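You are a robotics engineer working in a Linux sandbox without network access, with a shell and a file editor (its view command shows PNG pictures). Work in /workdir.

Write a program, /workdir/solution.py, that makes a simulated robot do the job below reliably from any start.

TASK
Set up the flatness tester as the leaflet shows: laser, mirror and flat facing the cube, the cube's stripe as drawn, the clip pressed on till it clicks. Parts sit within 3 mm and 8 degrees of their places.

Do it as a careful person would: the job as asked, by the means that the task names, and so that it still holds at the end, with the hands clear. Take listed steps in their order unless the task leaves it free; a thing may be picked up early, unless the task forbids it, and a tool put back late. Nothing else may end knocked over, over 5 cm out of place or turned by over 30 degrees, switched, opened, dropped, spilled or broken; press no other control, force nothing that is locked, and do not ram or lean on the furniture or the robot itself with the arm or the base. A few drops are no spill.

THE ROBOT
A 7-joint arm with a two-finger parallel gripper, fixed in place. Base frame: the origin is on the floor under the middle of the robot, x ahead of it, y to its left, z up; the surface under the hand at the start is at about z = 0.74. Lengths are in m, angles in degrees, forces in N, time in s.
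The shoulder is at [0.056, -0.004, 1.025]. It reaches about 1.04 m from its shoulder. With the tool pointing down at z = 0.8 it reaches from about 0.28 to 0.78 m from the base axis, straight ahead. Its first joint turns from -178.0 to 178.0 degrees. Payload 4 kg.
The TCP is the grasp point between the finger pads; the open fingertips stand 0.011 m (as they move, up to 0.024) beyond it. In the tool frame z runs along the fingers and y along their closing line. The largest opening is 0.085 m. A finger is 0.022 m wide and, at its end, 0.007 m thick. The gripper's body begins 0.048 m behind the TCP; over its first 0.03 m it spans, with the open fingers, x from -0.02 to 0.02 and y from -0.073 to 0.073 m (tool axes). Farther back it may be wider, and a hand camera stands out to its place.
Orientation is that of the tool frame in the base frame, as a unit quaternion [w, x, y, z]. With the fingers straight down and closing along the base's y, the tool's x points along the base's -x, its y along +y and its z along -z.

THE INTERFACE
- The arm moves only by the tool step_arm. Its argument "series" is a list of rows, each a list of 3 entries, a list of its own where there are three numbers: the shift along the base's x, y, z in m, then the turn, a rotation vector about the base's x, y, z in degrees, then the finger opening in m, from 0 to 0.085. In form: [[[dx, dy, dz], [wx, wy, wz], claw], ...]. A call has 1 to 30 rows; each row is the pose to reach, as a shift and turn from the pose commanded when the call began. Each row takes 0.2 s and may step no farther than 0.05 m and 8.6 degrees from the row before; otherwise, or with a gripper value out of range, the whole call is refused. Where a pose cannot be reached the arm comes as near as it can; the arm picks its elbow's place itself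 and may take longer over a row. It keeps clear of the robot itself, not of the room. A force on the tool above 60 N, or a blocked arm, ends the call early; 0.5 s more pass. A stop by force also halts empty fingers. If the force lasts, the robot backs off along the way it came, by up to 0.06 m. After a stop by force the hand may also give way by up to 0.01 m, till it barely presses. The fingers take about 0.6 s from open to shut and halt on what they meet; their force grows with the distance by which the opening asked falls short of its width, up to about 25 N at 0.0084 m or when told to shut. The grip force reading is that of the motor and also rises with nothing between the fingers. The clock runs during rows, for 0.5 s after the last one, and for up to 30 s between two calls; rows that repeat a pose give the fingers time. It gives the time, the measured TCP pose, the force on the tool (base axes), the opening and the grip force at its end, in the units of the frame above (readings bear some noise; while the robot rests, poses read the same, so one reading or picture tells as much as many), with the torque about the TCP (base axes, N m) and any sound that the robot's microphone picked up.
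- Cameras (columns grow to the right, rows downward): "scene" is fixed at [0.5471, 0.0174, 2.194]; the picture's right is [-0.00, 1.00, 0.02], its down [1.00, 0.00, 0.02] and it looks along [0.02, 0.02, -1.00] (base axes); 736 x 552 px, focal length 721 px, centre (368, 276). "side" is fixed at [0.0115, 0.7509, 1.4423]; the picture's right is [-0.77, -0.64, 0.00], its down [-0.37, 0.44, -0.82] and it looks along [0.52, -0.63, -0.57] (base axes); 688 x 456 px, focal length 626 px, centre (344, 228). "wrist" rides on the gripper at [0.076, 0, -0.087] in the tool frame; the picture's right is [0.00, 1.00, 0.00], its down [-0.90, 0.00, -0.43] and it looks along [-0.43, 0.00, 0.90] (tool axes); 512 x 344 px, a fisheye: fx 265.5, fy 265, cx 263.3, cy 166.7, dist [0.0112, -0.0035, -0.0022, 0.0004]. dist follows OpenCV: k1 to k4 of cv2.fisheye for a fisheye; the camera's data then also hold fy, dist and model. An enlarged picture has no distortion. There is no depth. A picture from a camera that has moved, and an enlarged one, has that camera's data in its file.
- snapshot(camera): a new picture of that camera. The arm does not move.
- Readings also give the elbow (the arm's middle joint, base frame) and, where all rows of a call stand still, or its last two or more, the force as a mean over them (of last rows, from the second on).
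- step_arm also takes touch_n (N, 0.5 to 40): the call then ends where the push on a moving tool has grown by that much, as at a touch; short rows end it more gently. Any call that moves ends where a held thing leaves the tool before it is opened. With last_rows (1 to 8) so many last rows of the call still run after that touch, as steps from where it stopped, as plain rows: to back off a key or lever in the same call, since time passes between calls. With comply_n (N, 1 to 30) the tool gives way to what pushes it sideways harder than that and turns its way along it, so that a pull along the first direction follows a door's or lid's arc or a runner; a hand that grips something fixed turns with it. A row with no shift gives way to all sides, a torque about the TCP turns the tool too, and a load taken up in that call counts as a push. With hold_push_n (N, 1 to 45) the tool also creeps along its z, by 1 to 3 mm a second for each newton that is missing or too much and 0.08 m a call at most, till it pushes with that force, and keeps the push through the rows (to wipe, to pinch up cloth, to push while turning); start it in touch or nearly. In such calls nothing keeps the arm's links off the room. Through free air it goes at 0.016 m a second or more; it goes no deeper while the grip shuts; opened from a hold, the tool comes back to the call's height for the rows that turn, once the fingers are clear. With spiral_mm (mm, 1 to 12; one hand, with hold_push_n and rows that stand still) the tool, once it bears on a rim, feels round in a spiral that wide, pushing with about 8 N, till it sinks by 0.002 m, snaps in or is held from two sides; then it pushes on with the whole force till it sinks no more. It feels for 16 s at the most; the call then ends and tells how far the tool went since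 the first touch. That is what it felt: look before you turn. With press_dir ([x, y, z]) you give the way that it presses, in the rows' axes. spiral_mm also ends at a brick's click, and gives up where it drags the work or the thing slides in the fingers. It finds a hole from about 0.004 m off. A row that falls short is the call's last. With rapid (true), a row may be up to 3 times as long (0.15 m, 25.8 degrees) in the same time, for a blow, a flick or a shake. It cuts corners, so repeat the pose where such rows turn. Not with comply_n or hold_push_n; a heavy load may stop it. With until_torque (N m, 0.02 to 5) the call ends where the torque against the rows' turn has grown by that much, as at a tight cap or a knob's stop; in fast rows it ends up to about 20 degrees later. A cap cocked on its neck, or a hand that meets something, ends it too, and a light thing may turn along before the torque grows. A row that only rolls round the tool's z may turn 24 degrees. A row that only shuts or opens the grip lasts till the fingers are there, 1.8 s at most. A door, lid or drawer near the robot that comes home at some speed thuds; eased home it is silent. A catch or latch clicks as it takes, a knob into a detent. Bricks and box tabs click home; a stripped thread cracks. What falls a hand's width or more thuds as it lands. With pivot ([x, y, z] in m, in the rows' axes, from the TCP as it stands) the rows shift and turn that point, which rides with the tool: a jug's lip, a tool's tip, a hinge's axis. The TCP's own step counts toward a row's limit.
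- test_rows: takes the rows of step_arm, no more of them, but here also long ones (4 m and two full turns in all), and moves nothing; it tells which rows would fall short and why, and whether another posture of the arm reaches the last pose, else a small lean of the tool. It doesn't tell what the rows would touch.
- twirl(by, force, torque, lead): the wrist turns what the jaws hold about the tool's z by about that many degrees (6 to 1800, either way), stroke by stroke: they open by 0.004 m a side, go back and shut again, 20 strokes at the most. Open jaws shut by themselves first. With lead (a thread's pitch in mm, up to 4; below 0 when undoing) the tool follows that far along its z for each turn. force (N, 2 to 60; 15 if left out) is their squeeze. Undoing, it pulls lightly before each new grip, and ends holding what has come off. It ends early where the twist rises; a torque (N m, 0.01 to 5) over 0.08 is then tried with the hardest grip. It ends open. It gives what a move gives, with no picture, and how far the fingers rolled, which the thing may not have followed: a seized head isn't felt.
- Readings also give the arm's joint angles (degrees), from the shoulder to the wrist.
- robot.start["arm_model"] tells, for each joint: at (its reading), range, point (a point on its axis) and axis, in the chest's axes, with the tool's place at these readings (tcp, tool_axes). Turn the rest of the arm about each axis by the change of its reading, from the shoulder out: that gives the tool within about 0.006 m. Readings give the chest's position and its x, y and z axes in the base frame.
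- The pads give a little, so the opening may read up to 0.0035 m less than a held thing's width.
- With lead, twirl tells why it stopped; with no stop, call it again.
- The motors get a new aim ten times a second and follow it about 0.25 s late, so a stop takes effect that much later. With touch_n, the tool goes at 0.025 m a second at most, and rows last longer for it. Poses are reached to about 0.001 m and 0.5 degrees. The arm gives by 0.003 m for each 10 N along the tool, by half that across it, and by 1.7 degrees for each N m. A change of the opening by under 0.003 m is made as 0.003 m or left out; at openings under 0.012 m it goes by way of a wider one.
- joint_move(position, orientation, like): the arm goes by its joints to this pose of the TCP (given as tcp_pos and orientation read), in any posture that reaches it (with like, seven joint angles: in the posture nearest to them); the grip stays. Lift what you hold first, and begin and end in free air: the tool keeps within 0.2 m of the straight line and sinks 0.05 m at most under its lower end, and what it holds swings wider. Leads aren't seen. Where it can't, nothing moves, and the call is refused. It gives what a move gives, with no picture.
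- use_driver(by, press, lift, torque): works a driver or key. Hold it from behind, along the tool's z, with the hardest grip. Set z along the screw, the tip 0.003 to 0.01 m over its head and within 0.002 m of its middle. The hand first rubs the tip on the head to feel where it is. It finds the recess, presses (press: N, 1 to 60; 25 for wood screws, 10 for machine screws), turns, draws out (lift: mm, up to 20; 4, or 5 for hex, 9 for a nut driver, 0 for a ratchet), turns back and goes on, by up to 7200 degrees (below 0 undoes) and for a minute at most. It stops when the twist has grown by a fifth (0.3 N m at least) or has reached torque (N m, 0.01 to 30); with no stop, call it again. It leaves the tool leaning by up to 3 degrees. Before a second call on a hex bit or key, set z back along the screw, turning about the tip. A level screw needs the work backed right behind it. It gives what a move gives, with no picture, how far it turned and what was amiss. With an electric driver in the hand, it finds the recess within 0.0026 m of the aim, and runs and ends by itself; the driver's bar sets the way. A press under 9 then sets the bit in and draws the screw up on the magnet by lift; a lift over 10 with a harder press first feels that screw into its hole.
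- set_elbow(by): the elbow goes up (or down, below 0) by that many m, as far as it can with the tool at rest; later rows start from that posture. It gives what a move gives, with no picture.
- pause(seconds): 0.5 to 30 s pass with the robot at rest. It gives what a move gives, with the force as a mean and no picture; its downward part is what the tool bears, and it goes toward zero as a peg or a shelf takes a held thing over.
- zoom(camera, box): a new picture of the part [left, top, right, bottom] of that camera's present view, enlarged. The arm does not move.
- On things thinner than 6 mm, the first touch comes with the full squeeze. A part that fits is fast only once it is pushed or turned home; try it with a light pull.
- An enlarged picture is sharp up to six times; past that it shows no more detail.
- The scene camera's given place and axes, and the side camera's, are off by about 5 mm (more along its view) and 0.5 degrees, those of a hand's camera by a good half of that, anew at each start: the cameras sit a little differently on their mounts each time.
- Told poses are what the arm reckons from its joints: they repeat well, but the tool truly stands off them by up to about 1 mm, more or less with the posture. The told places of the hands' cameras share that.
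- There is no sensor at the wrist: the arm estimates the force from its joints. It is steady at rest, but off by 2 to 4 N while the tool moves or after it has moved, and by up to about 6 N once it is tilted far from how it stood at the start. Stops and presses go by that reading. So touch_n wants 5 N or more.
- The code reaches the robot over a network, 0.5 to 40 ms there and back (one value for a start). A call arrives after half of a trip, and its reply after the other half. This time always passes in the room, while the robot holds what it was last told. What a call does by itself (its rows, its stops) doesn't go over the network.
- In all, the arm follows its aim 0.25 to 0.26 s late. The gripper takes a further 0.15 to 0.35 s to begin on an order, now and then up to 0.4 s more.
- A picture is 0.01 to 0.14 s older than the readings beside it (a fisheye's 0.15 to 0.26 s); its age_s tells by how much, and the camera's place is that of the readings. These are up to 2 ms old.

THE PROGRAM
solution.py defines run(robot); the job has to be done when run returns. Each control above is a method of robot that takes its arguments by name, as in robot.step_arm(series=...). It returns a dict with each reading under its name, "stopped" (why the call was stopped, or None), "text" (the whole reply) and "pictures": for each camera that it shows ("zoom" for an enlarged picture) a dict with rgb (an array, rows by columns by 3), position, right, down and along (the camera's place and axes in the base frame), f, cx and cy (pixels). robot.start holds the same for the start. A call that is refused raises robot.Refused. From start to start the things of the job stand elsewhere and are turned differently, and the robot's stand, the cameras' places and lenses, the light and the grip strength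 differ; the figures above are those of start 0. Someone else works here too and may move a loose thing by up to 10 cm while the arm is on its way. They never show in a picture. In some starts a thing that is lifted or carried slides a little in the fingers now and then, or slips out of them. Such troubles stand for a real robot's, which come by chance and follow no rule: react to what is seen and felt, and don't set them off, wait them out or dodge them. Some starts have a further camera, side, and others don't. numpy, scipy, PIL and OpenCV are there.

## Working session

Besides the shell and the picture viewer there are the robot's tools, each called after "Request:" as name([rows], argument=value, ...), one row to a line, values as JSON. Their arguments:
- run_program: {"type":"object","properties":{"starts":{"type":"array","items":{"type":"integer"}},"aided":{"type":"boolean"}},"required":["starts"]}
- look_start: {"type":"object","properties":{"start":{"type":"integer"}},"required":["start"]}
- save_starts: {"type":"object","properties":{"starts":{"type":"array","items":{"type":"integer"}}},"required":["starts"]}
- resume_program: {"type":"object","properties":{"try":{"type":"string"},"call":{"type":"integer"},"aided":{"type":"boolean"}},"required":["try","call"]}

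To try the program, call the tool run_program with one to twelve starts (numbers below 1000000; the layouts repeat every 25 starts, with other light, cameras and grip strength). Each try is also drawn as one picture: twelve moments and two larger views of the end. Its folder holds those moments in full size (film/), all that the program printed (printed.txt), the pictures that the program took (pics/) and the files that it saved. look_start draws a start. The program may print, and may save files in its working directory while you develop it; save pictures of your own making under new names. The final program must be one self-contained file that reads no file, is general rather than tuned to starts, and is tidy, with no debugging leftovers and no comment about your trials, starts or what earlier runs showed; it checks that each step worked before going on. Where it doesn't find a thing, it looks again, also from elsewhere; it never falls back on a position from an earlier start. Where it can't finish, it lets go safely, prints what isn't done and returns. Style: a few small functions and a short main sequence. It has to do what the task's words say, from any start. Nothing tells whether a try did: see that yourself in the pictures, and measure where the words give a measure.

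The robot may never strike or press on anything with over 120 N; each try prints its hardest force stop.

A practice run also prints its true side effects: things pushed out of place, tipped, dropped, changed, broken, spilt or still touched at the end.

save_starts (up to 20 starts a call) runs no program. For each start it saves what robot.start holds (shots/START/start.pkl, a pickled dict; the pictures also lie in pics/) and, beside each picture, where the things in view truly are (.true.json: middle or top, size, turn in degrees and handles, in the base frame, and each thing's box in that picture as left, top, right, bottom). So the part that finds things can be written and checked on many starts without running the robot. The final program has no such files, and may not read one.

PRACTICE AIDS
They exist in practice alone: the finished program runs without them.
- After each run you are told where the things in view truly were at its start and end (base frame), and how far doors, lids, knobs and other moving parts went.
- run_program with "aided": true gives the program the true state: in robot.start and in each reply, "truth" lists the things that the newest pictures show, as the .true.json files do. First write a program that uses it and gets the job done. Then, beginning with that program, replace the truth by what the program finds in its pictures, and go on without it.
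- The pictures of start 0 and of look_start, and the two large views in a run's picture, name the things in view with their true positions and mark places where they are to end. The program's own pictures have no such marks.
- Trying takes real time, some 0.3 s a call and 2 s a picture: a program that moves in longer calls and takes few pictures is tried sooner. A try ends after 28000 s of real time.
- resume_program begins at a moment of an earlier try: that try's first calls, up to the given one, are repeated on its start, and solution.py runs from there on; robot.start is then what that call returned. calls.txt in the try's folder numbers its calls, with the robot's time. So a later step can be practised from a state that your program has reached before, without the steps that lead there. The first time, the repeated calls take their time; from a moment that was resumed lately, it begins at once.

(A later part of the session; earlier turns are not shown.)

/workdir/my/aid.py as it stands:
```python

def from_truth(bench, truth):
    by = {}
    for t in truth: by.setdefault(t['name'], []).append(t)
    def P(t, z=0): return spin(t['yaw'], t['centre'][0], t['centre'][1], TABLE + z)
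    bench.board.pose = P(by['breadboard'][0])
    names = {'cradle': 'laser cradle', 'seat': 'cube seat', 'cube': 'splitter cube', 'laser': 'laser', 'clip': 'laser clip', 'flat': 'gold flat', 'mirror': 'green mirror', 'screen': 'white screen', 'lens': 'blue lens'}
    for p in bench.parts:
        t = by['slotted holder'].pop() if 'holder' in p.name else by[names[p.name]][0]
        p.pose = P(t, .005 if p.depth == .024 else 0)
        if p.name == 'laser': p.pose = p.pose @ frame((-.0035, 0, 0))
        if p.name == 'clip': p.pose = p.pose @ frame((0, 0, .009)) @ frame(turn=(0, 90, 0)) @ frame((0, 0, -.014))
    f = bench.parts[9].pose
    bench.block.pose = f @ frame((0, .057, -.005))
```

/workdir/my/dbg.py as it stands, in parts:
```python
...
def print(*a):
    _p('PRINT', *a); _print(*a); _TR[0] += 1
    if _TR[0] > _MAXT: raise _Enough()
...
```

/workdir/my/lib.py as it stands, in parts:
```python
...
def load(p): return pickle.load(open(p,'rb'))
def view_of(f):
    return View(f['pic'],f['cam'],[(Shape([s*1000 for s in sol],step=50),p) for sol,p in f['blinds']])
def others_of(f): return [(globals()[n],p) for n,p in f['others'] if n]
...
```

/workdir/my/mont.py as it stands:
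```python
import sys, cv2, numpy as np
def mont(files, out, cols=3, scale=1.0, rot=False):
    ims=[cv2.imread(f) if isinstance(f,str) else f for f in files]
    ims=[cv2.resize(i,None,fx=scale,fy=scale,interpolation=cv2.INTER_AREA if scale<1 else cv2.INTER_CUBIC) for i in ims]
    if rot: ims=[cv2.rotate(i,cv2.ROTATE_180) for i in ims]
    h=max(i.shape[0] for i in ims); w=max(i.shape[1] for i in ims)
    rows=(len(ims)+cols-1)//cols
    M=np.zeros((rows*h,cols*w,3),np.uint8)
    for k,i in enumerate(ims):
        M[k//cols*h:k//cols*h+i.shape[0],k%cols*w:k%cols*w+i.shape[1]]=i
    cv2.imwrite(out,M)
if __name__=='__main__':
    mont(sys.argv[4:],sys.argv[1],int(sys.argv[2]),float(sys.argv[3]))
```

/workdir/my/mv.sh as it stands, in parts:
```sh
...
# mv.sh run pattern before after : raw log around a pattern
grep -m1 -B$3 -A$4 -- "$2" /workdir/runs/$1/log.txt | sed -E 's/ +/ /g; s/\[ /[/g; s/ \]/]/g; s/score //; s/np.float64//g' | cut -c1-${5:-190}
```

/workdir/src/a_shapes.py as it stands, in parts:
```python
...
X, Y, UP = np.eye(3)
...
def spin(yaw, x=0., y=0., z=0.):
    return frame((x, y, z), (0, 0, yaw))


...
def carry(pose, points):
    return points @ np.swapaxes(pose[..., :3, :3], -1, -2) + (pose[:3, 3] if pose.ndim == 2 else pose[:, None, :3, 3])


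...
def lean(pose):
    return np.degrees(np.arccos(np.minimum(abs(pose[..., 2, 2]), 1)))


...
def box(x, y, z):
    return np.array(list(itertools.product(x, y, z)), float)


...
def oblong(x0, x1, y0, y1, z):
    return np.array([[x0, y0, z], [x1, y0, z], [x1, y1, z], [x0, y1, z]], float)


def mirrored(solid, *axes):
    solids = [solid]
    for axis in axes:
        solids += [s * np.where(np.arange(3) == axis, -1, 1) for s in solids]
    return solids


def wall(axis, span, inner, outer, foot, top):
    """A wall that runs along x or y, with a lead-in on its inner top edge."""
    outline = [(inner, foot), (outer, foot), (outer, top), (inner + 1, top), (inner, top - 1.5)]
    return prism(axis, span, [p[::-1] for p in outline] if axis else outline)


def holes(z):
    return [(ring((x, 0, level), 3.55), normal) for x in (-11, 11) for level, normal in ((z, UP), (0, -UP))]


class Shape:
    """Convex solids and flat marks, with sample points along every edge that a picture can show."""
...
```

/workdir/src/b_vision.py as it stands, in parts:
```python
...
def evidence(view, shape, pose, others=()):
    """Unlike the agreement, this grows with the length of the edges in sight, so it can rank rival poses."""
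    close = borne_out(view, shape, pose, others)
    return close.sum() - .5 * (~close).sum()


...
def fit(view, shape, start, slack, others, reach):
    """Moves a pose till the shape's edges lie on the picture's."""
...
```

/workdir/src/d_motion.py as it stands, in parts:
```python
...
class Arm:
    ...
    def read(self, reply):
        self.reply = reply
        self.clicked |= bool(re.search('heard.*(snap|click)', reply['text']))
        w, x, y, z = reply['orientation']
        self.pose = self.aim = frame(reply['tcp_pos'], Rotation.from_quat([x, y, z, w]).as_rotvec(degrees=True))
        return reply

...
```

Request:
run_program(starts=[25,27,28,30,31,32,33,36])

```text
start 25: the program ran to its end; ended at 955 s after 425 calls; force stops 0; side effects: none; picture: runs/020_start25/film.png
truly, at the start (base frame, m): breadboard middle [0.466, 0.089, 0.752], turned 149.0 degrees; slotted holder middle [0.395, -0.151, 0.757], turned 130.0 degrees; gold flat middle [0.573, -0.115, 0.768], turned -86.0 degrees; slotted holder middle [0.696, 0.024, 0.757], turned 72.0 degrees; blue lens middle [0.61, -0.112, 0.768], turned -86.0 degrees; slotted holder middle [0.556, -0.193, 0.757], turned -87.0 degrees; white screen middle [0.648, -0.11, 0.768], turned -86.0 degrees; slotted holder middle [0.739, -0.191, 0.757], turned -45.0 degrees; green mirror middle [0.686, -0.107, 0.768], turned -86.0 degrees; cube seat middle [0.681, 0.112, 0.753], turned -77.0 degrees; splitter cube middle [0.673, 0.305, 0.752], turned -22.0 degrees; laser cradle middle [0.589, 0.315, 0.756], turned -68.0 degrees; laser middle [0.652, 0.48, 0.752], turned 48.0 degrees; laser clip middle [0.515, 0.318, 0.749], turned 153.0 degrees; disk rest middle [0.505, -0.305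, 0.752], turned 90.0 degrees; disk rest middle [0.505, -0.36, 0.752], turned 90.0 degrees
truly, at the end (base frame, m): breadboard middle [0.466, 0.089, 0.752], turned 149.0 degrees; slotted holder middle [0.494, 0.072, 0.773], turned 58.0 degrees; gold flat middle [0.404, 0.044, 0.789], turned 149.0 degrees; slotted holder middle [0.373, 0.145, 0.773], turned -121.0 degrees; blue lens middle [0.494, 0.072, 0.789], turned -122.0 degrees; slotted holder middle [0.404, 0.044, 0.773], turned 149.0 degrees; white screen middle [0.476, 0.165, 0.789], turned -32.0 degrees; slotted holder middle [0.476, 0.164, 0.773], turned 148.0 degrees; green mirror middle [0.373, 0.145, 0.789], turned 59.0 degrees; cube seat middle [0.44, 0.104, 0.769], turned 148.0 degrees; splitter cube middle [0.44, 0.104, 0.788], turned -32.0 degrees; laser cradle middle [0.55, 0.038, 0.772], turned -31.0 degrees; laser middle [0.547, 0.039, 0.788], turned 149.0 degrees; laser clip middle [0.55, 0.038, 0.79], turned 148.0 degrees; slotted block middle [0.629, -0.111, 0.749], turned -86.0 degrees; leaflet middle [0.834, 0.15, 0.873], turned -88.0 degrees
The flatness tester is set up.

start 27: the program ran to its end; ended at 976 s after 485 calls; force stops 0; side effects: none; picture: runs/020_start27/film.png
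truly, at the start (base frame, m): breadboard middle [0.735, 0.033, 0.752], turned -90.0 degrees; slotted holder middle [0.658, -0.234, 0.757], turned 100.0 degrees; gold flat middle [0.669, -0.149, 0.768], turned -96.0 degrees; slotted holder middle [0.548, -0.043, 0.757], turned -82.0 degrees; blue lens middle [0.706, -0.153, 0.768], turned -96.0 degrees; slotted holder middle [0.614, -0.155, 0.757], turned 66.0 degrees; white screen middle [0.744, -0.157, 0.768], turned -96.0 degrees; slotted holder middle [0.772, -0.285, 0.757], turned 93.0 degrees; green mirror middle [0.782, -0.161, 0.768], turned -96.0 degrees; cube seat middle [0.476, 0.161, 0.753], turned -74.0 degrees; splitter cube middle [0.661, 0.211, 0.752], turned 82.0 degrees; laser cradle middle [0.757, 0.343, 0.756], turned 161.0 degrees; laser middle [0.564, 0.334, 0.752], turned 121.0 degrees; laser clip middle [0.538, 0.028, 0.749], turned 120.0 degrees; blue plug middle [0.533, 0.413, 0.747], turned 0.0 degrees; green plug middle [0.486, 0.413, 0.747], turned 0.0 degrees
truly, at the end (base frame, m): breadboard middle [0.735, 0.033, 0.752], turned -90.0 degrees; slotted holder middle [0.806, 0.002, 0.773], turned 90.0 degrees; gold flat middle [0.806, 0.002, 0.789], turned -90.0 degrees; slotted holder middle [0.736, -0.075, 0.773], turned 0.0 degrees; blue lens middle [0.736, 0.065, 0.789], turned 0.0 degrees; slotted holder middle [0.736, 0.065, 0.773], turned 0.0 degrees; white screen middle [0.666, 0.002, 0.789], turned -90.0 degrees; slotted holder middle [0.666, 0.002, 0.773], turned 90.0 degrees; green mirror middle [0.736, -0.075, 0.789], turned -180.0 degrees; cube seat middle [0.736, 0.003, 0.769], turned -90.0 degrees; splitter cube middle [0.736, 0.003, 0.788], turned 90.0 degrees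; laser cradle middle [0.736, 0.13, 0.772], turned 89.0 degrees; laser middle [0.736, 0.127, 0.788], turned -91.0 degrees; laser clip middle [0.736, 0.13, 0.79], turned -91.0 degrees; leaflet middle [0.969, -0.003, 0.873], turned -89.0 degrees; slotted block middle [0.725, -0.155, 0.749], turned -96.0 degrees
Looking again: the arm fell short
Looking again: the arm fell short
Looking again: the arm fell short
Looking again: the arm fell short
Looking again: the arm fell short
Looking again: the arm fell short
enough

start 28: the program ran to its end; ended at 1238 s after 511 calls; force stops 0; side effects: none; picture: runs/020_start28/film.png
truly, at the start (base frame, m): breadboard middle [0.682, 0.102, 0.752], turned -88.0 degrees; slotted holder middle [0.507, 0.087, 0.757], turned -102.0 degrees; gold flat middle [0.623, -0.113, 0.768], turned -87.0 degrees; slotted holder middle [0.497, -0.159, 0.757], turned -155.0 degrees; blue lens middle [0.661, -0.111, 0.768], turned -87.0 degrees; slotted holder middle [0.555, -0.228, 0.757], turned 167.0 degrees; white screen middle [0.699, -0.109, 0.768], turned -87.0 degrees; slotted holder middle [0.768, -0.188, 0.757], turned 151.0 degrees; green mirror middle [0.737, -0.107, 0.768], turned -87.0 degrees; cube seat middle [0.592, 0.455, 0.753], turned 89.0 degrees; splitter cube middle [0.503, 0.358, 0.752], turned 74.0 degrees; laser cradle middle [0.444, 0.051, 0.756], turned 109.0 degrees; laser middle [0.766, 0.389, 0.752], turned 169.0 degrees; laser clip middle [0.764, 0.326, 0.749], turned 125.0 degrees; disk rest middle [0.555, -0.305, 0.752], turned 90.0 degrees; disk rest middle [0.555, -0.36, 0.752], turned 90.0 degrees
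truly, at the end (base frame, m): breadboard middle [0.682, 0.102, 0.752], turned -88.0 degrees; slotted holder middle [0.687, -0.007, 0.773], turned -177.0 degrees; gold flat middle [0.754, 0.075, 0.789], turned -87.0 degrees; slotted holder middle [0.681, 0.135, 0.773], turned -177.0 degrees; blue lens middle [0.681, 0.135, 0.789], turned -177.0 degrees; slotted holder middle [0.753, 0.075, 0.773], turned 93.0 degrees; white screen middle [0.613, 0.069, 0.789], turned -87.0 degrees; slotted holder middle [0.613, 0.068, 0.773], turned -87.0 degrees; green mirror middle [0.687, -0.006, 0.789], turned -177.0 degrees; cube seat middle [0.683, 0.071, 0.769], turned -87.0 degrees; splitter cube middle [0.684, 0.072, 0.788], turned -87.0 degrees; laser cradle middle [0.678, 0.199, 0.772], turned 93.0 degrees; laser middle [0.679, 0.196, 0.788], turned -87.0 degrees; laser clip middle [0.678, 0.199, 0.79], turned -86.0 degrees; slotted block middle [0.681, -0.11, 0.749], turned -87.0 degrees; disk rest middle [0.555, -0.305, 0.752], turned 90.0 degrees
Looking again: the lens was not found
Looking again: the arm fell short
The flatness tester is set up.

start 30: the program ran to its end; ended at 1179 s after 566 calls; force stops 0; side effects: none; picture: runs/020_start30/film.png
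truly, at the start (base frame, m): breadboard middle [0.589, 0.223, 0.752], turned -87.0 degrees; slotted holder middle [0.729, 0.06, 0.757], turned 115.0 degrees; gold flat middle [0.563, 0.033, 0.768], turned -88.0 degrees; slotted holder middle [0.769, -0.038, 0.757], turned 6.0 degrees; blue lens middle [0.601, 0.035, 0.768], turned -88.0 degrees; slotted holder middle [0.567, -0.085, 0.757], turned 137.0 degrees; white screen middle [0.639, 0.036, 0.768], turned -88.0 degrees; slotted holder middle [0.817, -0.099, 0.757], turned -11.0 degrees; green mirror middle [0.677, 0.037, 0.768], turned -88.0 degrees; cube seat middle [0.447, 0.471, 0.753], turned -100.0 degrees; splitter cube middle [0.367, 0.524, 0.752], turned 169.0 degrees; laser cradle middle [0.688, 0.578, 0.756], turned -167.0 degrees; laser middle [0.605, 0.46, 0.752], turned 1.0 degrees; laser clip middle [0.434, 0.253, 0.749], turned -111.0 degrees; disk rest middle [0.505, -0.155, 0.752], turned 90.0 degrees; disk rest middle [0.505, -0.21, 0.752], turned 90.0 degrees
truly, at the end (base frame, m): breadboard middle [0.589, 0.223, 0.752], turned -87.0 degrees; slotted holder middle [0.595, 0.115, 0.773], turned -177.0 degrees; gold flat middle [0.662, 0.197, 0.789], turned -87.0 degrees; slotted holder middle [0.521, 0.189, 0.773], turned -87.0 degrees; blue lens middle [0.588, 0.256, 0.789], turned 3.0 degrees; slotted holder middle [0.661, 0.197, 0.773], turned 93.0 degrees; white screen middle [0.521, 0.189, 0.789], turned -87.0 degrees; slotted holder middle [0.588, 0.256, 0.773], turned 3.0 degrees; green mirror middle [0.596, 0.115, 0.789], turned -177.0 degrees; cube seat middle [0.591, 0.194, 0.769], turned -87.0 degrees; splitter cube middle [0.592, 0.194, 0.788], turned -87.0 degrees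; laser cradle middle [0.584, 0.321, 0.772], turned -85.0 degrees; laser middle [0.584, 0.318, 0.788], turned -84.0 degrees; laser clip middle [0.584, 0.321, 0.79], turned -85.0 degrees; slotted block middle [0.62, 0.035, 0.749], turned -88.0 degrees; disk rest middle [0.505, -0.155, 0.752], turned 90.0 degrees
Looking again: the board is not where it was
Looking again: stopped in row 5: the held thing left the tool; the commanded pose is now the measured one
The flatness tester is set up.

start 31: the program ran to its end; ended at 966 s after 459 calls; force stops 0; side effects: none; picture: runs/020_start31/film.png
truly, at the start (base frame, m): breadboard middle [0.719, -0.027, 0.752], turned -93.0 degrees; slotted holder middle [0.885, -0.224, 0.757], turned -48.0 degrees; gold flat middle [0.62, -0.231, 0.768], turned -88.0 degrees; slotted holder middle [0.646, -0.33, 0.757], turned 180.0 degrees; blue lens middle [0.658, -0.229, 0.768], turned -88.0 degrees; slotted holder middle [0.783, -0.299, 0.757], turned 21.0 degrees; white screen middle [0.696, -0.228, 0.768], turned -88.0 degrees; slotted holder middle [0.449, -0.207, 0.757], turned 80.0 degrees; green mirror middle [0.734, -0.227, 0.768], turned -88.0 degrees; cube seat middle [0.773, 0.186, 0.753], turned -134.0 degrees; splitter cube middle [0.566, 0.057, 0.752], turned 114.0 degrees; laser cradle middle [0.49, -0.08, 0.756], turned 57.0 degrees; laser middle [0.562, 0.254, 0.752], turned 90.0 degrees; laser clip middle [0.557, 0.169, 0.749], turned 124.0 degrees; red plug middle [0.439, 0.363, 0.747], turned 0.0 degrees; black plug middle [0.392, 0.363, 0.747], turned 0.0 degrees
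truly, at the end (base frame, m): breadboard middle [0.719, -0.027, 0.752], turned -93.0 degrees; slotted holder middle [0.714, -0.134, 0.773], turned -3.0 degrees; gold flat middle [0.788, -0.06, 0.789], turned -92.0 degrees; slotted holder middle [0.788, -0.06, 0.773], turned -92.0 degrees; blue lens middle [0.721, 0.006, 0.789], turned -3.0 degrees; slotted holder middle [0.648, -0.053, 0.773], turned -93.0 degrees; white screen middle [0.648, -0.054, 0.789], turned -92.0 degrees; slotted holder middle [0.721, 0.006, 0.773], turned -3.0 degrees; green mirror middle [0.714, -0.134, 0.789], turned 177.0 degrees; cube seat middle [0.718, -0.056, 0.769], turned -93.0 degrees; splitter cube middle [0.718, -0.056, 0.788], turned 87.0 degrees; laser cradle middle [0.724, 0.071, 0.772], turned 86.0 degrees; laser middle [0.724, 0.068, 0.788], turned -95.0 degrees; laser clip middle [0.724, 0.071, 0.79], turned -94.0 degrees; slotted block middle [0.677, -0.229, 0.749], turned -88.0 degrees
The flatness tester is set up.

start 32: the program ran to its end; ended at 985 s after 471 calls; force stops 0; side effects: none; picture: runs/020_start32/film.png
truly, at the start (base frame, m): breadboard middle [0.627, 0.152, 0.752], turned -92.0 degrees; slotted holder middle [0.69, -0.116, 0.757], turned 38.0 degrees; gold flat middle [0.496, -0.041, 0.768], turned -110.0 degrees; slotted holder middle [0.829, -0.085, 0.757], turned 142.0 degrees; blue lens middle [0.532, -0.053, 0.768], turned -110.0 degrees; slotted holder middle [0.369, -0.043, 0.757], turned -179.0 degrees; white screen middle [0.568, -0.066, 0.768], turned -110.0 degrees; slotted holder middle [0.432, 0.068, 0.757], turned 119.0 degrees; green mirror middle [0.604, -0.079, 0.768], turned -110.0 degrees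; cube seat middle [0.676, 0.462, 0.753], turned -176.0 degrees; splitter cube middle [0.447, 0.436, 0.752], turned -138.0 degrees; laser cradle middle [0.471, 0.365, 0.756], turned -34.0 degrees; laser middle [0.587, 0.42, 0.752], turned 145.0 degrees; laser clip middle [0.437, 0.16, 0.749], turned -70.0 degrees; yellow plug middle [0.245, 0.513, 0.747], turned 0.0 degrees; black plug middle [0.292, 0.513, 0.747], turned 0.0 degrees
truly, at the end (base frame, m): breadboard middle [0.627, 0.152, 0.752], turned -92.0 degrees; slotted holder middle [0.624, 0.044, 0.773], turned -2.0 degrees; gold flat middle [0.697, 0.12, 0.789], turned -92.0 degrees; slotted holder middle [0.628, 0.185, 0.773], turned -2.0 degrees; blue lens middle [0.629, 0.186, 0.789], turned 178.0 degrees; slotted holder middle [0.556, 0.124, 0.773], turned -92.0 degrees; white screen middle [0.557, 0.124, 0.789], turned -92.0 degrees; slotted holder middle [0.696, 0.12, 0.773], turned 88.0 degrees; green mirror middle [0.624, 0.044, 0.789], turned 178.0 degrees; cube seat middle [0.626, 0.122, 0.769], turned -92.0 degrees; splitter cube middle [0.627, 0.123, 0.788], turned 88.0 degrees; laser cradle middle [0.63, 0.25, 0.772], turned -91.0 degrees; laser middle [0.63, 0.247, 0.788], turned -91.0 degrees; laser clip middle [0.63, 0.25, 0.79], turned -91.0 degrees; slotted block middle [0.549, -0.06, 0.749], turned -110.0 degrees; disk rest middle [0.505, -0.255, 0.752], turned 90.0 degrees
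Looking again: the cube will not go in
The flatness tester is set up.

start 33: the program ran to its end; ended at 1271 s after 577 calls; force stops 0; side effects: none; picture: runs/020_start33/film.png
truly, at the start (base frame, m): breadboard middle [0.638, 0.08, 0.752], turned -94.0 degrees; slotted holder middle [0.482, -0.148, 0.757], turned 13.0 degrees; gold flat middle [0.551, -0.171, 0.768], turned -79.0 degrees; slotted holder middle [0.462, 0.071, 0.757], turned 143.0 degrees; blue lens middle [0.588, -0.163, 0.768], turned -79.0 degrees; slotted holder middle [0.785, -0.015, 0.757], turned 68.0 degrees; white screen middle [0.626, -0.156, 0.768], turned -79.0 degrees; slotted holder middle [0.778, 0.14, 0.757], turned 83.0 degrees; green mirror middle [0.663, -0.148, 0.768], turned -79.0 degrees; cube seat middle [0.41, 0.215, 0.753], turned 150.0 degrees; splitter cube middle [0.506, 0.353, 0.752], turned 133.0 degrees; laser cradle middle [0.596, 0.334, 0.756], turned -52.0 degrees; laser middle [0.746, 0.377, 0.752], turned 65.0 degrees; laser clip middle [0.564, 0.403, 0.749], turned -103.0 degrees; slotted block middle [0.607, -0.16, 0.749], turned -79.0 degrees
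truly, at the end (base frame, m): breadboard middle [0.638, 0.08, 0.752], turned -94.0 degrees; slotted holder middle [0.631, -0.028, 0.773], turned 176.0 degrees; gold flat middle [0.707, 0.045, 0.789], turned -94.0 degrees; slotted holder middle [0.641, 0.113, 0.773], turned -3.0 degrees; blue lens middle [0.641, 0.113, 0.789], turned -3.0 degrees; slotted holder middle [0.567, 0.055, 0.773], turned 86.0 degrees; white screen middle [0.567, 0.055, 0.789], turned -94.0 degrees; slotted holder middle [0.706, 0.045, 0.773], turned 86.0 degrees; green mirror middle [0.632, -0.028, 0.789], turned 176.0 degrees; cube seat middle [0.636, 0.051, 0.769], turned 87.0 degrees; splitter cube middle [0.637, 0.051, 0.788], turned 87.0 degrees; laser cradle middle [0.645, 0.178, 0.772], turned -93.0 degrees; laser middle [0.645, 0.175, 0.788], turned -93.0 degrees; laser clip middle [0.645, 0.178, 0.79], turned -93.0 degrees; slotted block middle [0.607, -0.16, 0.749], turned -79.0 degrees; disk rest middle [0.555, -0.305, 0.752], turned 90.0 degrees
Looking again: stopped in row 18: the held thing left the tool; the commanded pose is now the measured one
Looking again: stopped in row 6: the held thing left the tool; the commanded pose is now the measured one
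Looking again: the flat holder is not where it was
Looking again: the flat holder was not found
The flatness tester is set up.

start 36: the program ran to its end; ended at 910 s after 416 calls; force stops 0; side effects: none; picture: runs/020_start36/film.png
truly, at the start (base frame, m): breadboard middle [0.699, 0.142, 0.752], turned -88.0 degrees; slotted holder middle [0.533, -0.037, 0.757], turned -80.0 degrees; gold flat middle [0.65, -0.097, 0.768], turned -87.0 degrees; slotted holder middle [0.823, -0.226, 0.757], turned -74.0 degrees; blue lens middle [0.688, -0.096, 0.768], turned -87.0 degrees; slotted holder middle [0.388, -0.219, 0.757], turned -59.0 degrees; white screen middle [0.726, -0.094, 0.768], turned -87.0 degrees; slotted holder middle [0.47, -0.089, 0.757], turned 14.0 degrees; green mirror middle [0.764, -0.092, 0.768], turned -87.0 degrees; cube seat middle [0.48, 0.284, 0.753], turned -4.0 degrees; splitter cube middle [0.798, 0.389, 0.752], turned -114.0 degrees; laser cradle middle [0.559, 0.523, 0.756], turned 32.0 degrees; laser middle [0.428, 0.178, 0.752], turned -151.0 degrees; laser clip middle [0.528, 0.19, 0.749], turned -48.0 degrees
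truly, at the end (base frame, m): breadboard middle [0.699, 0.142, 0.752], turned -88.0 degrees; slotted holder middle [0.63, 0.109, 0.773], turned -88.0 degrees; gold flat middle [0.77, 0.114, 0.789], turned -88.0 degrees; slotted holder middle [0.702, 0.034, 0.773], turned -178.0 degrees; blue lens middle [0.698, 0.175, 0.789], turned -178.0 degrees; slotted holder middle [0.698, 0.174, 0.773], turned -178.0 degrees; white screen middle [0.631, 0.109, 0.789], turned -88.0 degrees; slotted holder middle [0.77, 0.114, 0.773], turned -88.0 degrees; green mirror middle [0.703, 0.033, 0.789], turned -178.0 degrees; cube seat middle [0.7, 0.112, 0.769], turned -89.0 degrees; splitter cube middle [0.7, 0.112, 0.788], turned -89.0 degrees; laser cradle middle [0.696, 0.24, 0.772], turned 91.0 degrees; laser middle [0.695, 0.237, 0.788], turned -88.0 degrees; laser clip middle [0.696, 0.24, 0.79], turned -89.0 degrees; slotted block middle [0.707, -0.095, 0.749], turned -87.0 degrees; disk rest middle [0.555, -0.255, 0.752], turned 90.0 degrees
The flatness tester is set up.
```

```bash
cd /workdir; S='s/ +/ /g; s/\[ /[/g; s/ \]/]/g; s/score //; s/np.float64//g'; grep -m2 -B5 PRINT runs/020_start27/log.txt | sed -E "$S" | cut -c1-330; echo; grep -B5 'PRINT.*fell short' runs/020_start28/log.txt | sed -E "$S" | cut -c1-330; echo;  grep -B14 'PRINT.*board is not' runs/020_start30/log.txt | sed -E "$S" | cut -c1-130
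```

```text
[1278] fit#70 locate LASER 0.48/75 [736.3 131.7 776.8] [-88.8 0. -0.1] moved [0.3 0. 0.9] [0. 0. 2.]
[1287] fit#71 lean LASER 0.90/319 [734.1 131.8 777.1] [-91.1 -0.2 -11.] moved [-0. 0. 0.1] [-0.2 10.9 -2.4]
[1288] fit#72 level LASER 0.90/321 [734.1 131.8 777.1] [-91.1 -0.2 -11.] moved [0. -0. -0.] [0. 10.9 -0.]
[1289] TAKE_HOLD laser
[1291] mv5 [738.8 108.5 843.7] [-91 4 -8] e [-2.5 2.8 3.3] 3.7 F [-0.5, 3.0, -1.1] w35.3 J [6 80 -24 3 19 105 80] t563 ['out of reach, approached as far as the arm can: row 3 (row 3: joint 4 at its end (1 is at the shoulder); short']
[1291] PRINT Looking again: the arm fell short
--
[1370] mv3 [736.1 115.4 863.5] [-90 0 0] e [0.1 -0.3 0.4] 0.2 F [0.9, -0.1, 0.1] w50.0 J [5 64 -20 34 18 83 74] t611 
[1372] fit#83 locate LASER 0.83/256 [733.8 130.6 776.4] [-91. -0.1 -11.1] moved [0.1 -0.6 0.1] [-0.2 -0. 0.2]
[1372] fit#84 level LASER 0.83/255 [733.8 130.6 776.4] [-91. -0.1 -11.1] moved [0. -0. -0.] [0.1 11. -0.]
[1373] TAKE_HOLD laser
[1374] mv6 [738.9 98.1 844.3] [-93 12 -9] e [-1.7 3.1 3.5] 3.5 F [0.0, 1.2, 0.9] w33.9 J [2 79 -24 4 10 104 82] t613 ['out of reach, approached as far as the arm can: row 4 (row 4: joint 4 at its end (1 is at the shoulder); short']
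[1374] PRINT Looking again: the arm fell short

[2267] mv7 [739.2 -130.9 795.1] [-86 10 0] e [-0.2 0.4 0.1] 0.1 F [-0.5, -0.4, -0.2] w18.9 J [-4 76 56 31 -62 92 123] t1101 {'touch_n': 10} 
[2268] mv2 [739.2 -130.9 795.3] [-86 10 0] e [-0.1 0.3 0.3] 0.1 F [-0.6, -0.4, 0.3] w8.1 J [-4 76 56 31 -62 92 123] t1103 
[2269] mv3 [740.1 -131.3 815.4] [-86 10 0] e [0.8 -0.2 0.3] 0.1 F [0.2, -0.4, -2.5] w8.1 J [-4 74 56 29 -61 94 122] t1104 
[2269] INSERT
[2271] mv21 [738.2 -130.8 931.9] [-86 10 0] e [76.2 -124.8 64.4] 90.5 F [-0.8, -0.2, -2.3] w8.1 J [-14 72 56 2 -65 110 106] t1106 ['out of reach, approached as far as the arm can: row 4 (row 4: joint 4 at its end (1 is at the shoulder); short']
[2271] PRINT Looking again: the arm fell short

[1124] TAKE_HOLD cradle
[1127] mv25 [681.9 577. 805.5] [-167 35 0] e [-0.2 -0.1 -0.2] 0.3 F [3.6, 1.4, -0.1] w48.0 J [53 72 13 36 12 45 -46] t426 
[1128] fit#36 locate CRADLE 0.81/328 [687.9 577.2 740.6] [13.4 -0.1 -0.1] moved [0.6 -1.1 -0.4] [-0.1 -0.1 0.]
[1129] mv2 [683.1 576.2 806.4] [-167 35 0] e [0.4 0.2 0.9] 0.4 F [4.2, 1.3, 0.4] w48.0 J [53 72 13 36 12 45 -46] t428 
[1130] mv8 [682.9 576. 770.8] [-166 35 0] e [0.2 -0. -0.1] 0.3 F [3.0, 1.8, -0.8] w48.0 J [53 75 14 37 13 42 -47] t430 {'touch_n':
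[1132] mv2 [682.8 576. 771.1] [-166 35 0] e [0. -0. 0.2] 0.2 F [3.0, 1.2, -0.9] w38.1 J [53 75 13 37 13 42 -47] t432 
[1133] mv3 [682.9 576. 791.1] [-166 35 0] e [0.1 -0. 0.2] 0.1 F [4.8, 2.9, -2.9] w38.1 J [53 73 13 37 13 44 -46] t433 
[1133] INSERT
[1137] mv24 [583.6 315.8 822.3] [-87 35 0] e [-0.4 -0.2 0.1] 0.2 F [1.6, 1.8, 0.9] w38.1 J [-9 60 -45 82 6 39 74] t438 
[1138] MEASURE_HELD
[1138] fit#37 best CRADLE 0.76/303 [-12.7 -0.5 28.5] [0.3 -34.9 -180.] moved [4. -0.4 -4.] [0. 0.1 -0.]
[1139] fit#38 best CRADLE 0.87/382 [-12. -0.5 28.9] [0.3 -32.5 -180.] moved [4.2 -0.4 -4.] [0. 2.4 -0.]
[1139] -> held True [-12. -0.5 28.9] [0.3 -32.5 -180.]
[1139] fit#39 line_up BOARD_CLOSE 0.61/27 [588.2 223.7 740.7] [-86.9 0. -0.] moved [-1.1 0.5 0.7] [0. 0. -0.2]
[1139] PRINT Looking again: the board is not where it was
```

```bash
cd /workdir; S='s/ +/ /g; s/\[ /[/g; s/ \]/]/g; s/score //; s/np.float64//g'; awk '/INSTALL cube/{f=1} f{print} /PRINT/{if(f)exit}' runs/020_start32/log.txt | sed -E "$S" | cut -c1-175; python3 my/mont.py /tmp/m.png 3 0.55 runs/020_start30/f039*.jpg $(ls runs/020_start32/f04[3-9]*.jpg | head -5)
```

```text
[1219] INSTALL cube
[1220] plan cube axis 0 costs 0.6 [('0.0', 0.0, [-48.0, -0.0, 0.0]), ('0.0', 0.5, [178.0, 0.0, 0.0])] tcp [0. 0. 34.6] [626. 122.6 775.8] [88.2 0.1 -0.1] (True,)
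[1220] PICK cube
[1220] TAKE_HOLD cube
[1223] mv12 [446.7 435. 795.6] [-48 0 0] e [-0.3 0. -0.1] 0.2 F [0.2, 1.4, 0.5] w35.6 J [42 52 -12 75 12 54 75] t481 
[1224] fit#46 locate CUBE 0.96/240 [448.3 434.2 737.7] [-138.2 0.2 0.1] moved [1. -0.8 -0.6] [-0.1 0.1 0.1]
[1225] mv2 [448.2 433.8 795.4] [-48 0 0] e [0.1 -0.4 -0.2] 0.1 F [-1.1, 1.2, 0.6] w35.6 J [42 52 -12 75 12 54 76] t482 
[1226] mv6 [448.4 434.3 772.] [-48 0 0] e [0.3 0.1 -0.3] 0.1 F [-0.6, -0.2, 1.3] w35.6 J [42 54 -12 75 12 52 75] t484 {'touch_n': 10} 
[1227] mv2 [448.3 434.3 772.2] [-48 0 0] e [0.1 0.1 -0.] 0.1 F [-0.7, -0.2, 1.4] w24.8 J [42 54 -12 75 12 52 75] t485 
[1228] mv3 [448. 434.1 792.5] [-48 0 0] e [-0.2 -0.1 0.3] 0.1 F [-1.2, -1.8, -1.3] w24.8 J [42 52 -11 75 10 54 76] t486 
[1228] INSERT
[1232] mv21 [625.8 122.3 843.8] [178 0 0] e [-0.1 -0. -0.3] 0.1 F [-0.8, 1.9, -1.1] w24.8 J [23 48 21 74 -18 61 -2] t491 
[1233] MEASURE_HELD
[1233] fit#47 best CUBE 0.74/162 [0.4 -0.1 35.7] [-90. -0.1 -179.9] moved [3.8 0.1 -3.5] [0. 0. -0.]
[1234] fit#48 best CUBE 0.66/128 [-3. -0.2 38.5] [-90. -0.1 -176.8] moved [1.1 -0. -0.7] [-0.1 -3.1 0.]
[1234] -> held True [0.4 -0.1 35.7] [-90. -0.1 -179.9]
[1234] fit#49 line_up SEAT 0.79/204 [626.4 122.8 755.6] [-91.8 -0.1 0.] moved [0.3 0.2 -0.7] [-0. 0. 0.]
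[1235] mv3 [625.7 122.4 820.6] [178 0 0] e [-0.2 -0.3 -0.2] 0.2 F [-3.0, 1.7, 1.6] w24.8 J [23 50 21 75 -18 58 -1] t493 
[1237] mv7 [627. 122.6 815.2] [178 0 0] e [1.1 -0.1 5.9] 0.3 F [-3.3, 1.7, 8.8] w24.8 J [23 50 20 76 -18 57 -1] t495 {'touch_n': 8} 
[1238] mv3 [627.2 122.3 821.1] [178 0 0] e [0.2 -0.3 -0.1] 0.4 F [-1.5, 3.1, -0.4] w24.8 J [23 50 20 75 -18 59 -1] t496 
[1239] mv4 [625.5 123.2 845.] [178 0 0] e [-0.4 0.5 0.2] 0.1 F [-0.2, 1.2, 0.1] w24.8 J [23 48 21 74 -17 62 -2] t497 
[1240] MEASURE_HELD
[1240] fit#50 best CUBE 0.76/170 [0.5 -0.1 35.6] [-90. -0.1 -180.] moved [3.4 -0.1 -5.1] [-0. 0. -0.]
[1242] fit#51 best CUBE 0.81/185 [1.6 -0.3 34.4] [-90.1 0. 179.3] moved [4.4 -0.3 -6.2] [0.1 0.7 -0.1]
[1242] -> held True [0.5 -0.1 35.6] [-90. -0.1 -180.]
[1242] fit#52 line_up SEAT 0.83/227 [626.5 122.6 755.7] [-91.9 -0. -0.] moved [0.1 -0.2 0.1] [-0. 0. -0.1]
[1244] mv3 [626.1 122.4 820.7] [178 0 0] e [0.2 -0.1 -0.1] 0.1 F [-1.5, 0.0, 0.7] w24.8 J [22 50 20 75 -18 59 -1] t499 
[1245] mv7 [627.7 122.5 815.1] [178 0 0] e [1.8 -0. 5.8] 0.3 F [-2.5, -0.2, 2.1] w24.8 J [22 50 20 76 -18 57 -1] t501 {'touch_n': 8} ['stopped in row 7: the force on the tool 
[1246] mv2 [627.7 122.6 820.8] [178 0 0] e [0. 0.1 -0.3] 0.0 F [-1.2, 0.1, -1.4] w24.8 J [22 50 20 75 -18 58 -1] t502 
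[1247] mv4 [625.5 122.7 844.7] [178 0 0] e [-0.4 0.2 -0.1] 0.2 F [-0.8, 0.0, -1.1] w24.8 J [22 48 20 74 -17 62 -2] t503 
[1248] MEASURE_HELD
[1249] fit#53 best CUBE 0.76/166 [0.5 -0.1 35.5] [-90. -0.1 -180.] moved [3.4 -0.1 -5.] [-0. 0. -0.]
[1250] fit#54 best CUBE 0.79/180 [1.6 -0.3 34.3] [-90.1 -0. 179.3] moved [4.4 -0.3 -6.2] [0.1 0.7 -0.1]
[1250] -> held True [0.5 -0.1 35.5] [-90. -0.1 -180.]
[1250] fit#55 line_up SEAT 0.81/219 [626.3 122.8 755.8] [-91.8 -0. -0.] moved [-0.2 0.2 0.1] [-0. 0. 0.]
[1251] mv3 [625.6 122.7 820.6] [178 0 0] e [-0.1 -0. -0.2] 0.1 F [-0.9, 1.4, -0.1] w24.8 J [22 50 20 75 -18 58 -2] t505 
[1253] mv7 [627.1 122.9 815.] [178 0 0] e [1.4 0.2 5.7] 0.5 F [-1.3, 1.4, 0.6] w24.8 J [22 50 20 76 -18 57 -2] t507 {'touch_n': 8} ['stopped in row 7: the force on the tool ch
[1254] mv2 [626.6 122.7 820.8] [178 0 0] e [-0.5 -0.2 -0.2] 0.1 F [-1.9, 0.4, -1.1] w24.8 J [22 49 20 75 -18 58 -2] t508 
[1254] PRINT Looking again: the cube will not go in
```

```bash
cd /workdir; python3 my/mont.py /tmp/m.png 3 0.6 runs/020_start30/f039*.jpg runs/020_start32/f04[679]*.jpg runs/020_start32/f05[01]*.jpg
```

```text
(no output)
```

View /tmp/m.png

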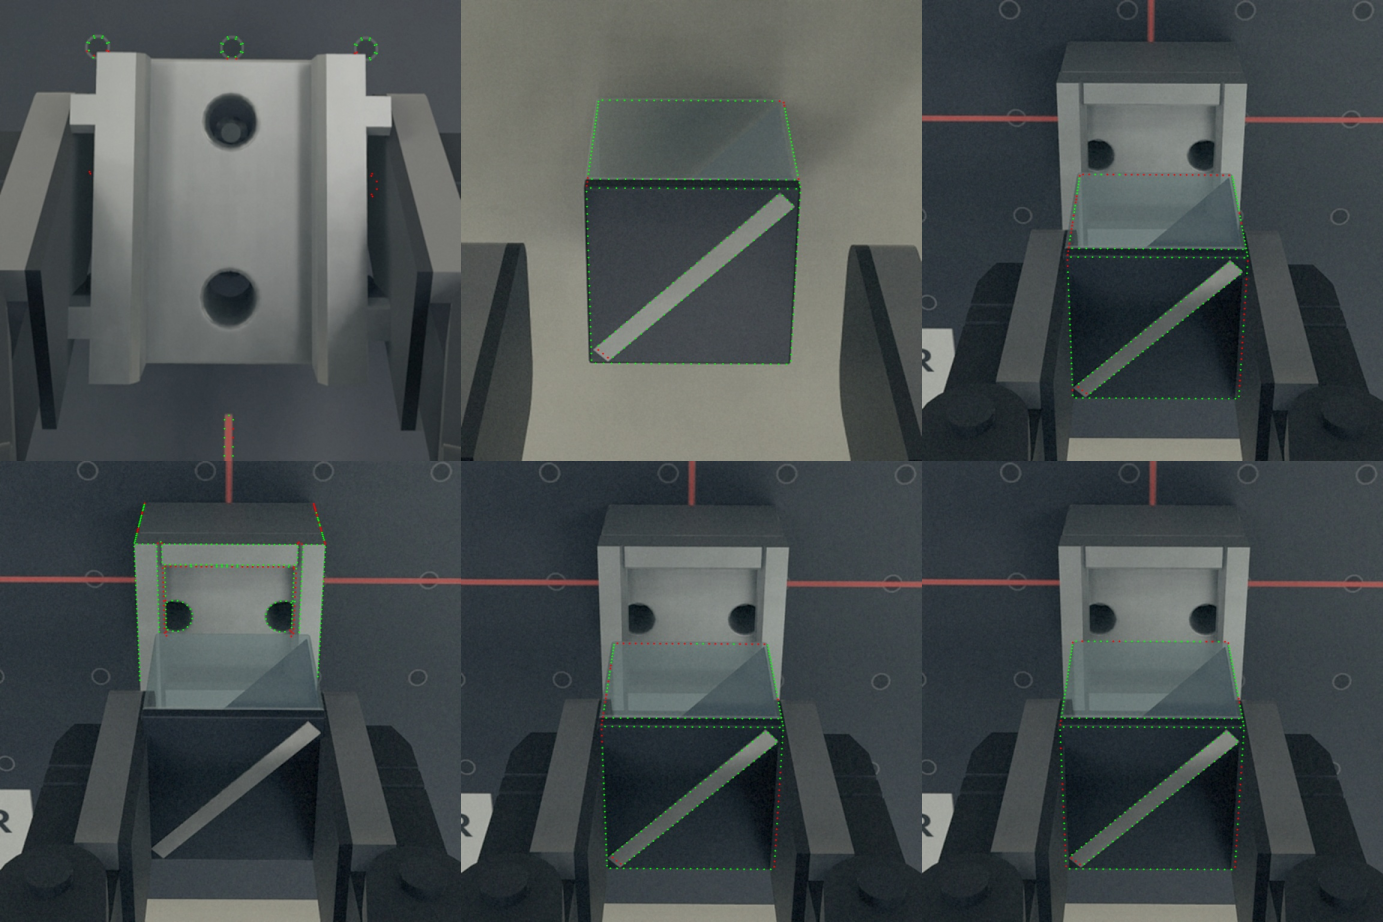

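```bash
cd /workdir; cat > my/t32.py <<'E'
exec(open('/workdir/my/lib.py').read())
from collections import defaultdict
Z={'CUBE':(740,775.5),'HOLDER':(740,756),'SEAT':(740,756),'CRADLE':(740,756),'FACED_PLATE':(745,766),'CLEAR_PLATE':(745,766),'LASER':(738,775.4),'BLOCK':(740,)}
keep=[]
for R in sorted(glob.glob('runs/020_*')+glob.glob('runs/018_*')):
    F=load(R+'/fits.pkl'); res=defaultdict(list)
    for f in F:
        if f['caller']=='locate' and f['score']>.75 and f['name'] in Z and lean(f['pose'])<2:
            z=f['pose'][2,3]*1000; z0=min(Z[f['name']],key=lambda q:abs(q-z))
            if abs(z-z0)<6 and len(res[f['name']])<8:
                sh=globals()[f['name']]; v=view_of(f); o=others_of(f)
                p=fit(v,sh,f['pose'],np.array([.02,.02,.02,.2,.2,20]),o,0)
                res[f['name']].append(p[2,3]*1000-z0)
                if f['name']=='CUBE': keep.append((R,f,z0))
    print(R[5:].ljust(12),'  '.join('%s %+.1f(%.1f)'%(k[:5],np.mean(res[k]),np.std(res[k])) for k in Z if res[k]),flush=True)
pickle.dump(keep,open('/tmp/cubes.pkl','wb'))
E
python3 my/t32.py
```

```text
018_start1   CUBE -1.2(0.4)  HOLDE -1.0(0.8)  SEAT -1.0(0.6)  CRADL +0.7(0.3)  FACED +0.5(0.2)  CLEAR +0.5(0.4)  LASER +1.6(1.2)  BLOCK -0.8(0.3)
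018_start10  CUBE -1.9(0.6)  HOLDE -2.1(0.2)  SEAT -2.0(0.7)  CRADL -0.5(0.3)  FACED -0.9(0.3)  CLEAR -0.5(0.5)  LASER +0.0(0.0)  BLOCK -2.0(0.5)
018_start11  CUBE -1.5(0.8)  HOLDE -1.8(0.5)  SEAT -1.1(0.4)  CRADL -0.1(0.3)  FACED -0.2(0.2)  CLEAR -0.5(0.5)  LASER +1.5(1.2)  BLOCK -1.5(0.2)
018_start2   CUBE +0.2(0.7)  HOLDE -0.3(0.3)  SEAT +0.4(0.5)  CRADL +1.4(1.2)  FACED +1.3(0.5)  CLEAR +1.1(0.7)  LASER +3.4(0.6)  BLOCK +0.2(0.1)
018_start29  CUBE -0.4(0.5)  HOLDE -0.6(0.3)  SEAT -0.3(0.3)  CRADL +1.2(0.2)  FACED +0.8(0.2)  CLEAR +0.4(0.3)  LASER +2.3(0.8)  BLOCK -0.3(0.0)
018_start7   CUBE -0.6(0.7)  HOLDE -0.9(0.4)  SEAT -0.1(0.4)  CRADL +1.1(0.3)  FACED +0.5(0.2)  CLEAR +0.5(0.2)  LASER +1.6(1.0)  BLOCK -0.6(0.2)
018_start8   CUBE -2.3(0.7)  HOLDE -2.2(0.4)  SEAT -1.3(0.4)  CRADL -0.2(0.3)  FACED -0.7(0.5)  CLEAR -0.7(0.4)  LASER +1.1(0.0)  BLOCK -1.2(0.0)
018_start9   CUBE -2.2(0.9)  HOLDE -1.9(0.5)  SEAT -1.8(0.4)  CRADL -0.4(0.3)  FACED -0.6(0.3)  CLEAR -0.8(0.5)  LASER +0.3(0.1)  BLOCK -2.5(0.7)
020_start25  CUBE -0.9(0.8)  HOLDE -1.0(0.2)  SEAT -0.7(0.2)  CRADL +0.8(0.3)  FACED +0.3(0.3)  CLEAR +0.4(0.4)  LASER +1.6(0.7)  BLOCK -0.5(0.0)
020_start27  CUBE -0.5(0.6)  HOLDE -1.4(0.6)  SEAT -0.7(0.4)  CRADL +0.9(0.7)  FACED +0.4(0.3)  CLEAR +0.5(0.4)  LASER +1.6(0.8)  BLOCK -0.9(0.4)
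020_start28  CUBE -1.2(0.6)  HOLDE -1.3(0.5)  SEAT -1.0(0.5)  CRADL +0.2(0.3)  FACED +0.2(0.5)  CLEAR +0.1(0.7)  LASER +1.4(0.1)  BLOCK -1.5(0.6)
020_start30  CUBE -0.7(0.8)  HOLDE -1.2(0.5)  SEAT -0.4(0.4)  CRADL +0.9(0.2)  FACED +0.8(0.3)  CLEAR +0.8(0.4)  LASER +2.0(0.3)  BLOCK -0.6(0.0)
020_start31  CUBE -1.2(0.5)  HOLDE -1.5(0.9)  SEAT -0.9(0.7)  CRADL +0.6(0.5)  FACED +0.1(0.5)  CLEAR +0.1(0.8)  LASER +1.6(0.3)  BLOCK -0.9(0.0)
020_start32  CUBE -0.8(1.1)  HOLDE -1.0(0.4)  SEAT +0.1(0.4)  CRADL +0.7(0.3)  FACED +0.4(0.2)  CLEAR +0.5(0.3)  LASER +2.3(0.4)  BLOCK -0.5(0.1)
020_start33  CUBE -1.5(0.5)  HOLDE -1.7(0.7)  SEAT -0.7(0.3)  CRADL +0.7(0.3)  FACED +0.2(0.3)  CLEAR +0.3(0.3)  LASER +1.2(0.5)  BLOCK -1.5(0.1)
020_start36  CUBE -0.8(0.5)  HOLDE -1.6(0.3)  SEAT -1.1(0.4)  CRADL +0.8(0.4)  FACED -0.2(0.5)  CLEAR -0.1(0.8)  LASER +1.3(0.6)  BLOCK -0.5(0.1)
```

```bash
cd /workdir; cat > my/t33.py <<'E'
exec(open('/workdir/my/lib.py').read())
from collections import defaultdict
Z={'CUBE':(740,775.5),'HOLDER':(740,756),'SEAT':(740,756),'CRADLE':(740,756)}
D=defaultdict(list)
for R in sorted(glob.glob('runs/020_*')):
    n=defaultdict(int)
    for f in load(R+'/fits.pkl'):
        if f['caller']=='locate' and f['score']>.75 and f['name'] in Z and lean(f['pose'])<2:
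            z=f['pose'][2,3]*1000; z0=min(Z[f['name']],key=lambda q:abs(q-z))
            if abs(z-z0)<6 and n[f['name']]<4: n[f['name']]+=1; D[f['name']].append((view_of(f),others_of(f),f['pose'],z0))
def cube(h,top,cap,s):
    return Shape([box((-h, h), (-h, h), (0, top))], [(carry(spin(45), oblong(-s, s, -1.25, 1.25, top)), UP)]+[(carry(spin(t), box([h+.05], (-h, h), [cap])), carry(spin(t), X)) for t in (0, 90, 180, 270)])
def holder(a,b,top,i=18.55):
    return Shape([box((-a, a), (-b, b), (0, 10))] + mirrored(wall(1, (-b, b), i, a, 10, top), 0)+ mirrored(wall(0, (14.55, i), 4.4, b, 10, top), 0, 1), holes(10))
def seat(a,top):
    return Shape([box((-a, a), (-a, a), (0, 19.5))] + mirrored(wall(1, (-a, a), 12.9, a, 19.5, top), 0)+ mirrored(wall(0, (-12.9, 12.9), 12.9, a, 19.5, top), 1), holes(19.5))
def test(name,sh,lab):
    dz,ev=[],[]
    for v,o,p,z0 in D[name]:
        q=fit(v,sh,p,np.array([.02,.02,.02,.2,.2,20]),o,0); dz.append(q[2,3]*1000-z0); ev.append(evidence(v,sh,q,o))
    print(name,lab,'dz %+.2f sd %.2f ev %.1f'%(np.mean(dz),np.std(dz),np.mean(ev)),flush=True)
for a in [(12.5,25,22.85,15.6),(12.4,25,22.85,15.6),(12.4,24.9,22.85,15.5),(12.4,24.8,22.75,15.5),(12.45,24.9,22.85,15.5),(12.35,24.8,22.7,15.5)]: test('CUBE',cube(*a),a)
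for a in [(24.2,11.1,34),(24.1,11.,34),(24.,11.,33.8),(24.,11,33.7,18.4),(24.05,11,33.8,18.45)]: test('HOLDER',holder(*a),a)
for a in [(18.1,25.6),(18.,25.6),(18.,25.5),(18.,25.4)]: test('SEAT',seat(*a),a)
E
python3 my/t33.py
```

```text
CUBE (12.5, 25, 22.85, 15.6) dz -1.23 sd 0.64 ev 227.0
CUBE (12.4, 25, 22.85, 15.6) dz -0.16 sd 0.63 ev 228.7
CUBE (12.4, 24.9, 22.85, 15.5) dz -0.03 sd 0.67 ev 226.8
CUBE (12.4, 24.8, 22.75, 15.5) dz +0.11 sd 0.62 ev 227.7
CUBE (12.45, 24.9, 22.85, 15.5) dz -0.56 sd 0.62 ev 225.3
CUBE (12.35, 24.8, 22.7, 15.5) dz +0.40 sd 0.80 ev 228.0
HOLDER (24.2, 11.1, 34) dz -1.29 sd 0.55 ev 387.8
HOLDER (24.1, 11.0, 34) dz -0.86 sd 0.56 ev 393.5
HOLDER (24.0, 11.0, 33.8) dz -0.52 sd 0.57 ev 366.3
HOLDER (24.0, 11, 33.7, 18.4) dz +0.08 sd 0.60 ev 375.3
HOLDER (24.05, 11, 33.8, 18.45) dz -0.29 sd 0.59 ev 383.9
SEAT (18.1, 25.6) dz -0.69 sd 0.64 ev 444.5
SEAT (18.0, 25.6) dz -0.28 sd 0.64 ev 458.0
SEAT (18.0, 25.5) dz -0.18 sd 0.64 ev 454.7
SEAT (18.0, 25.4) dz -0.08 sd 0.67 ev 449.6
```

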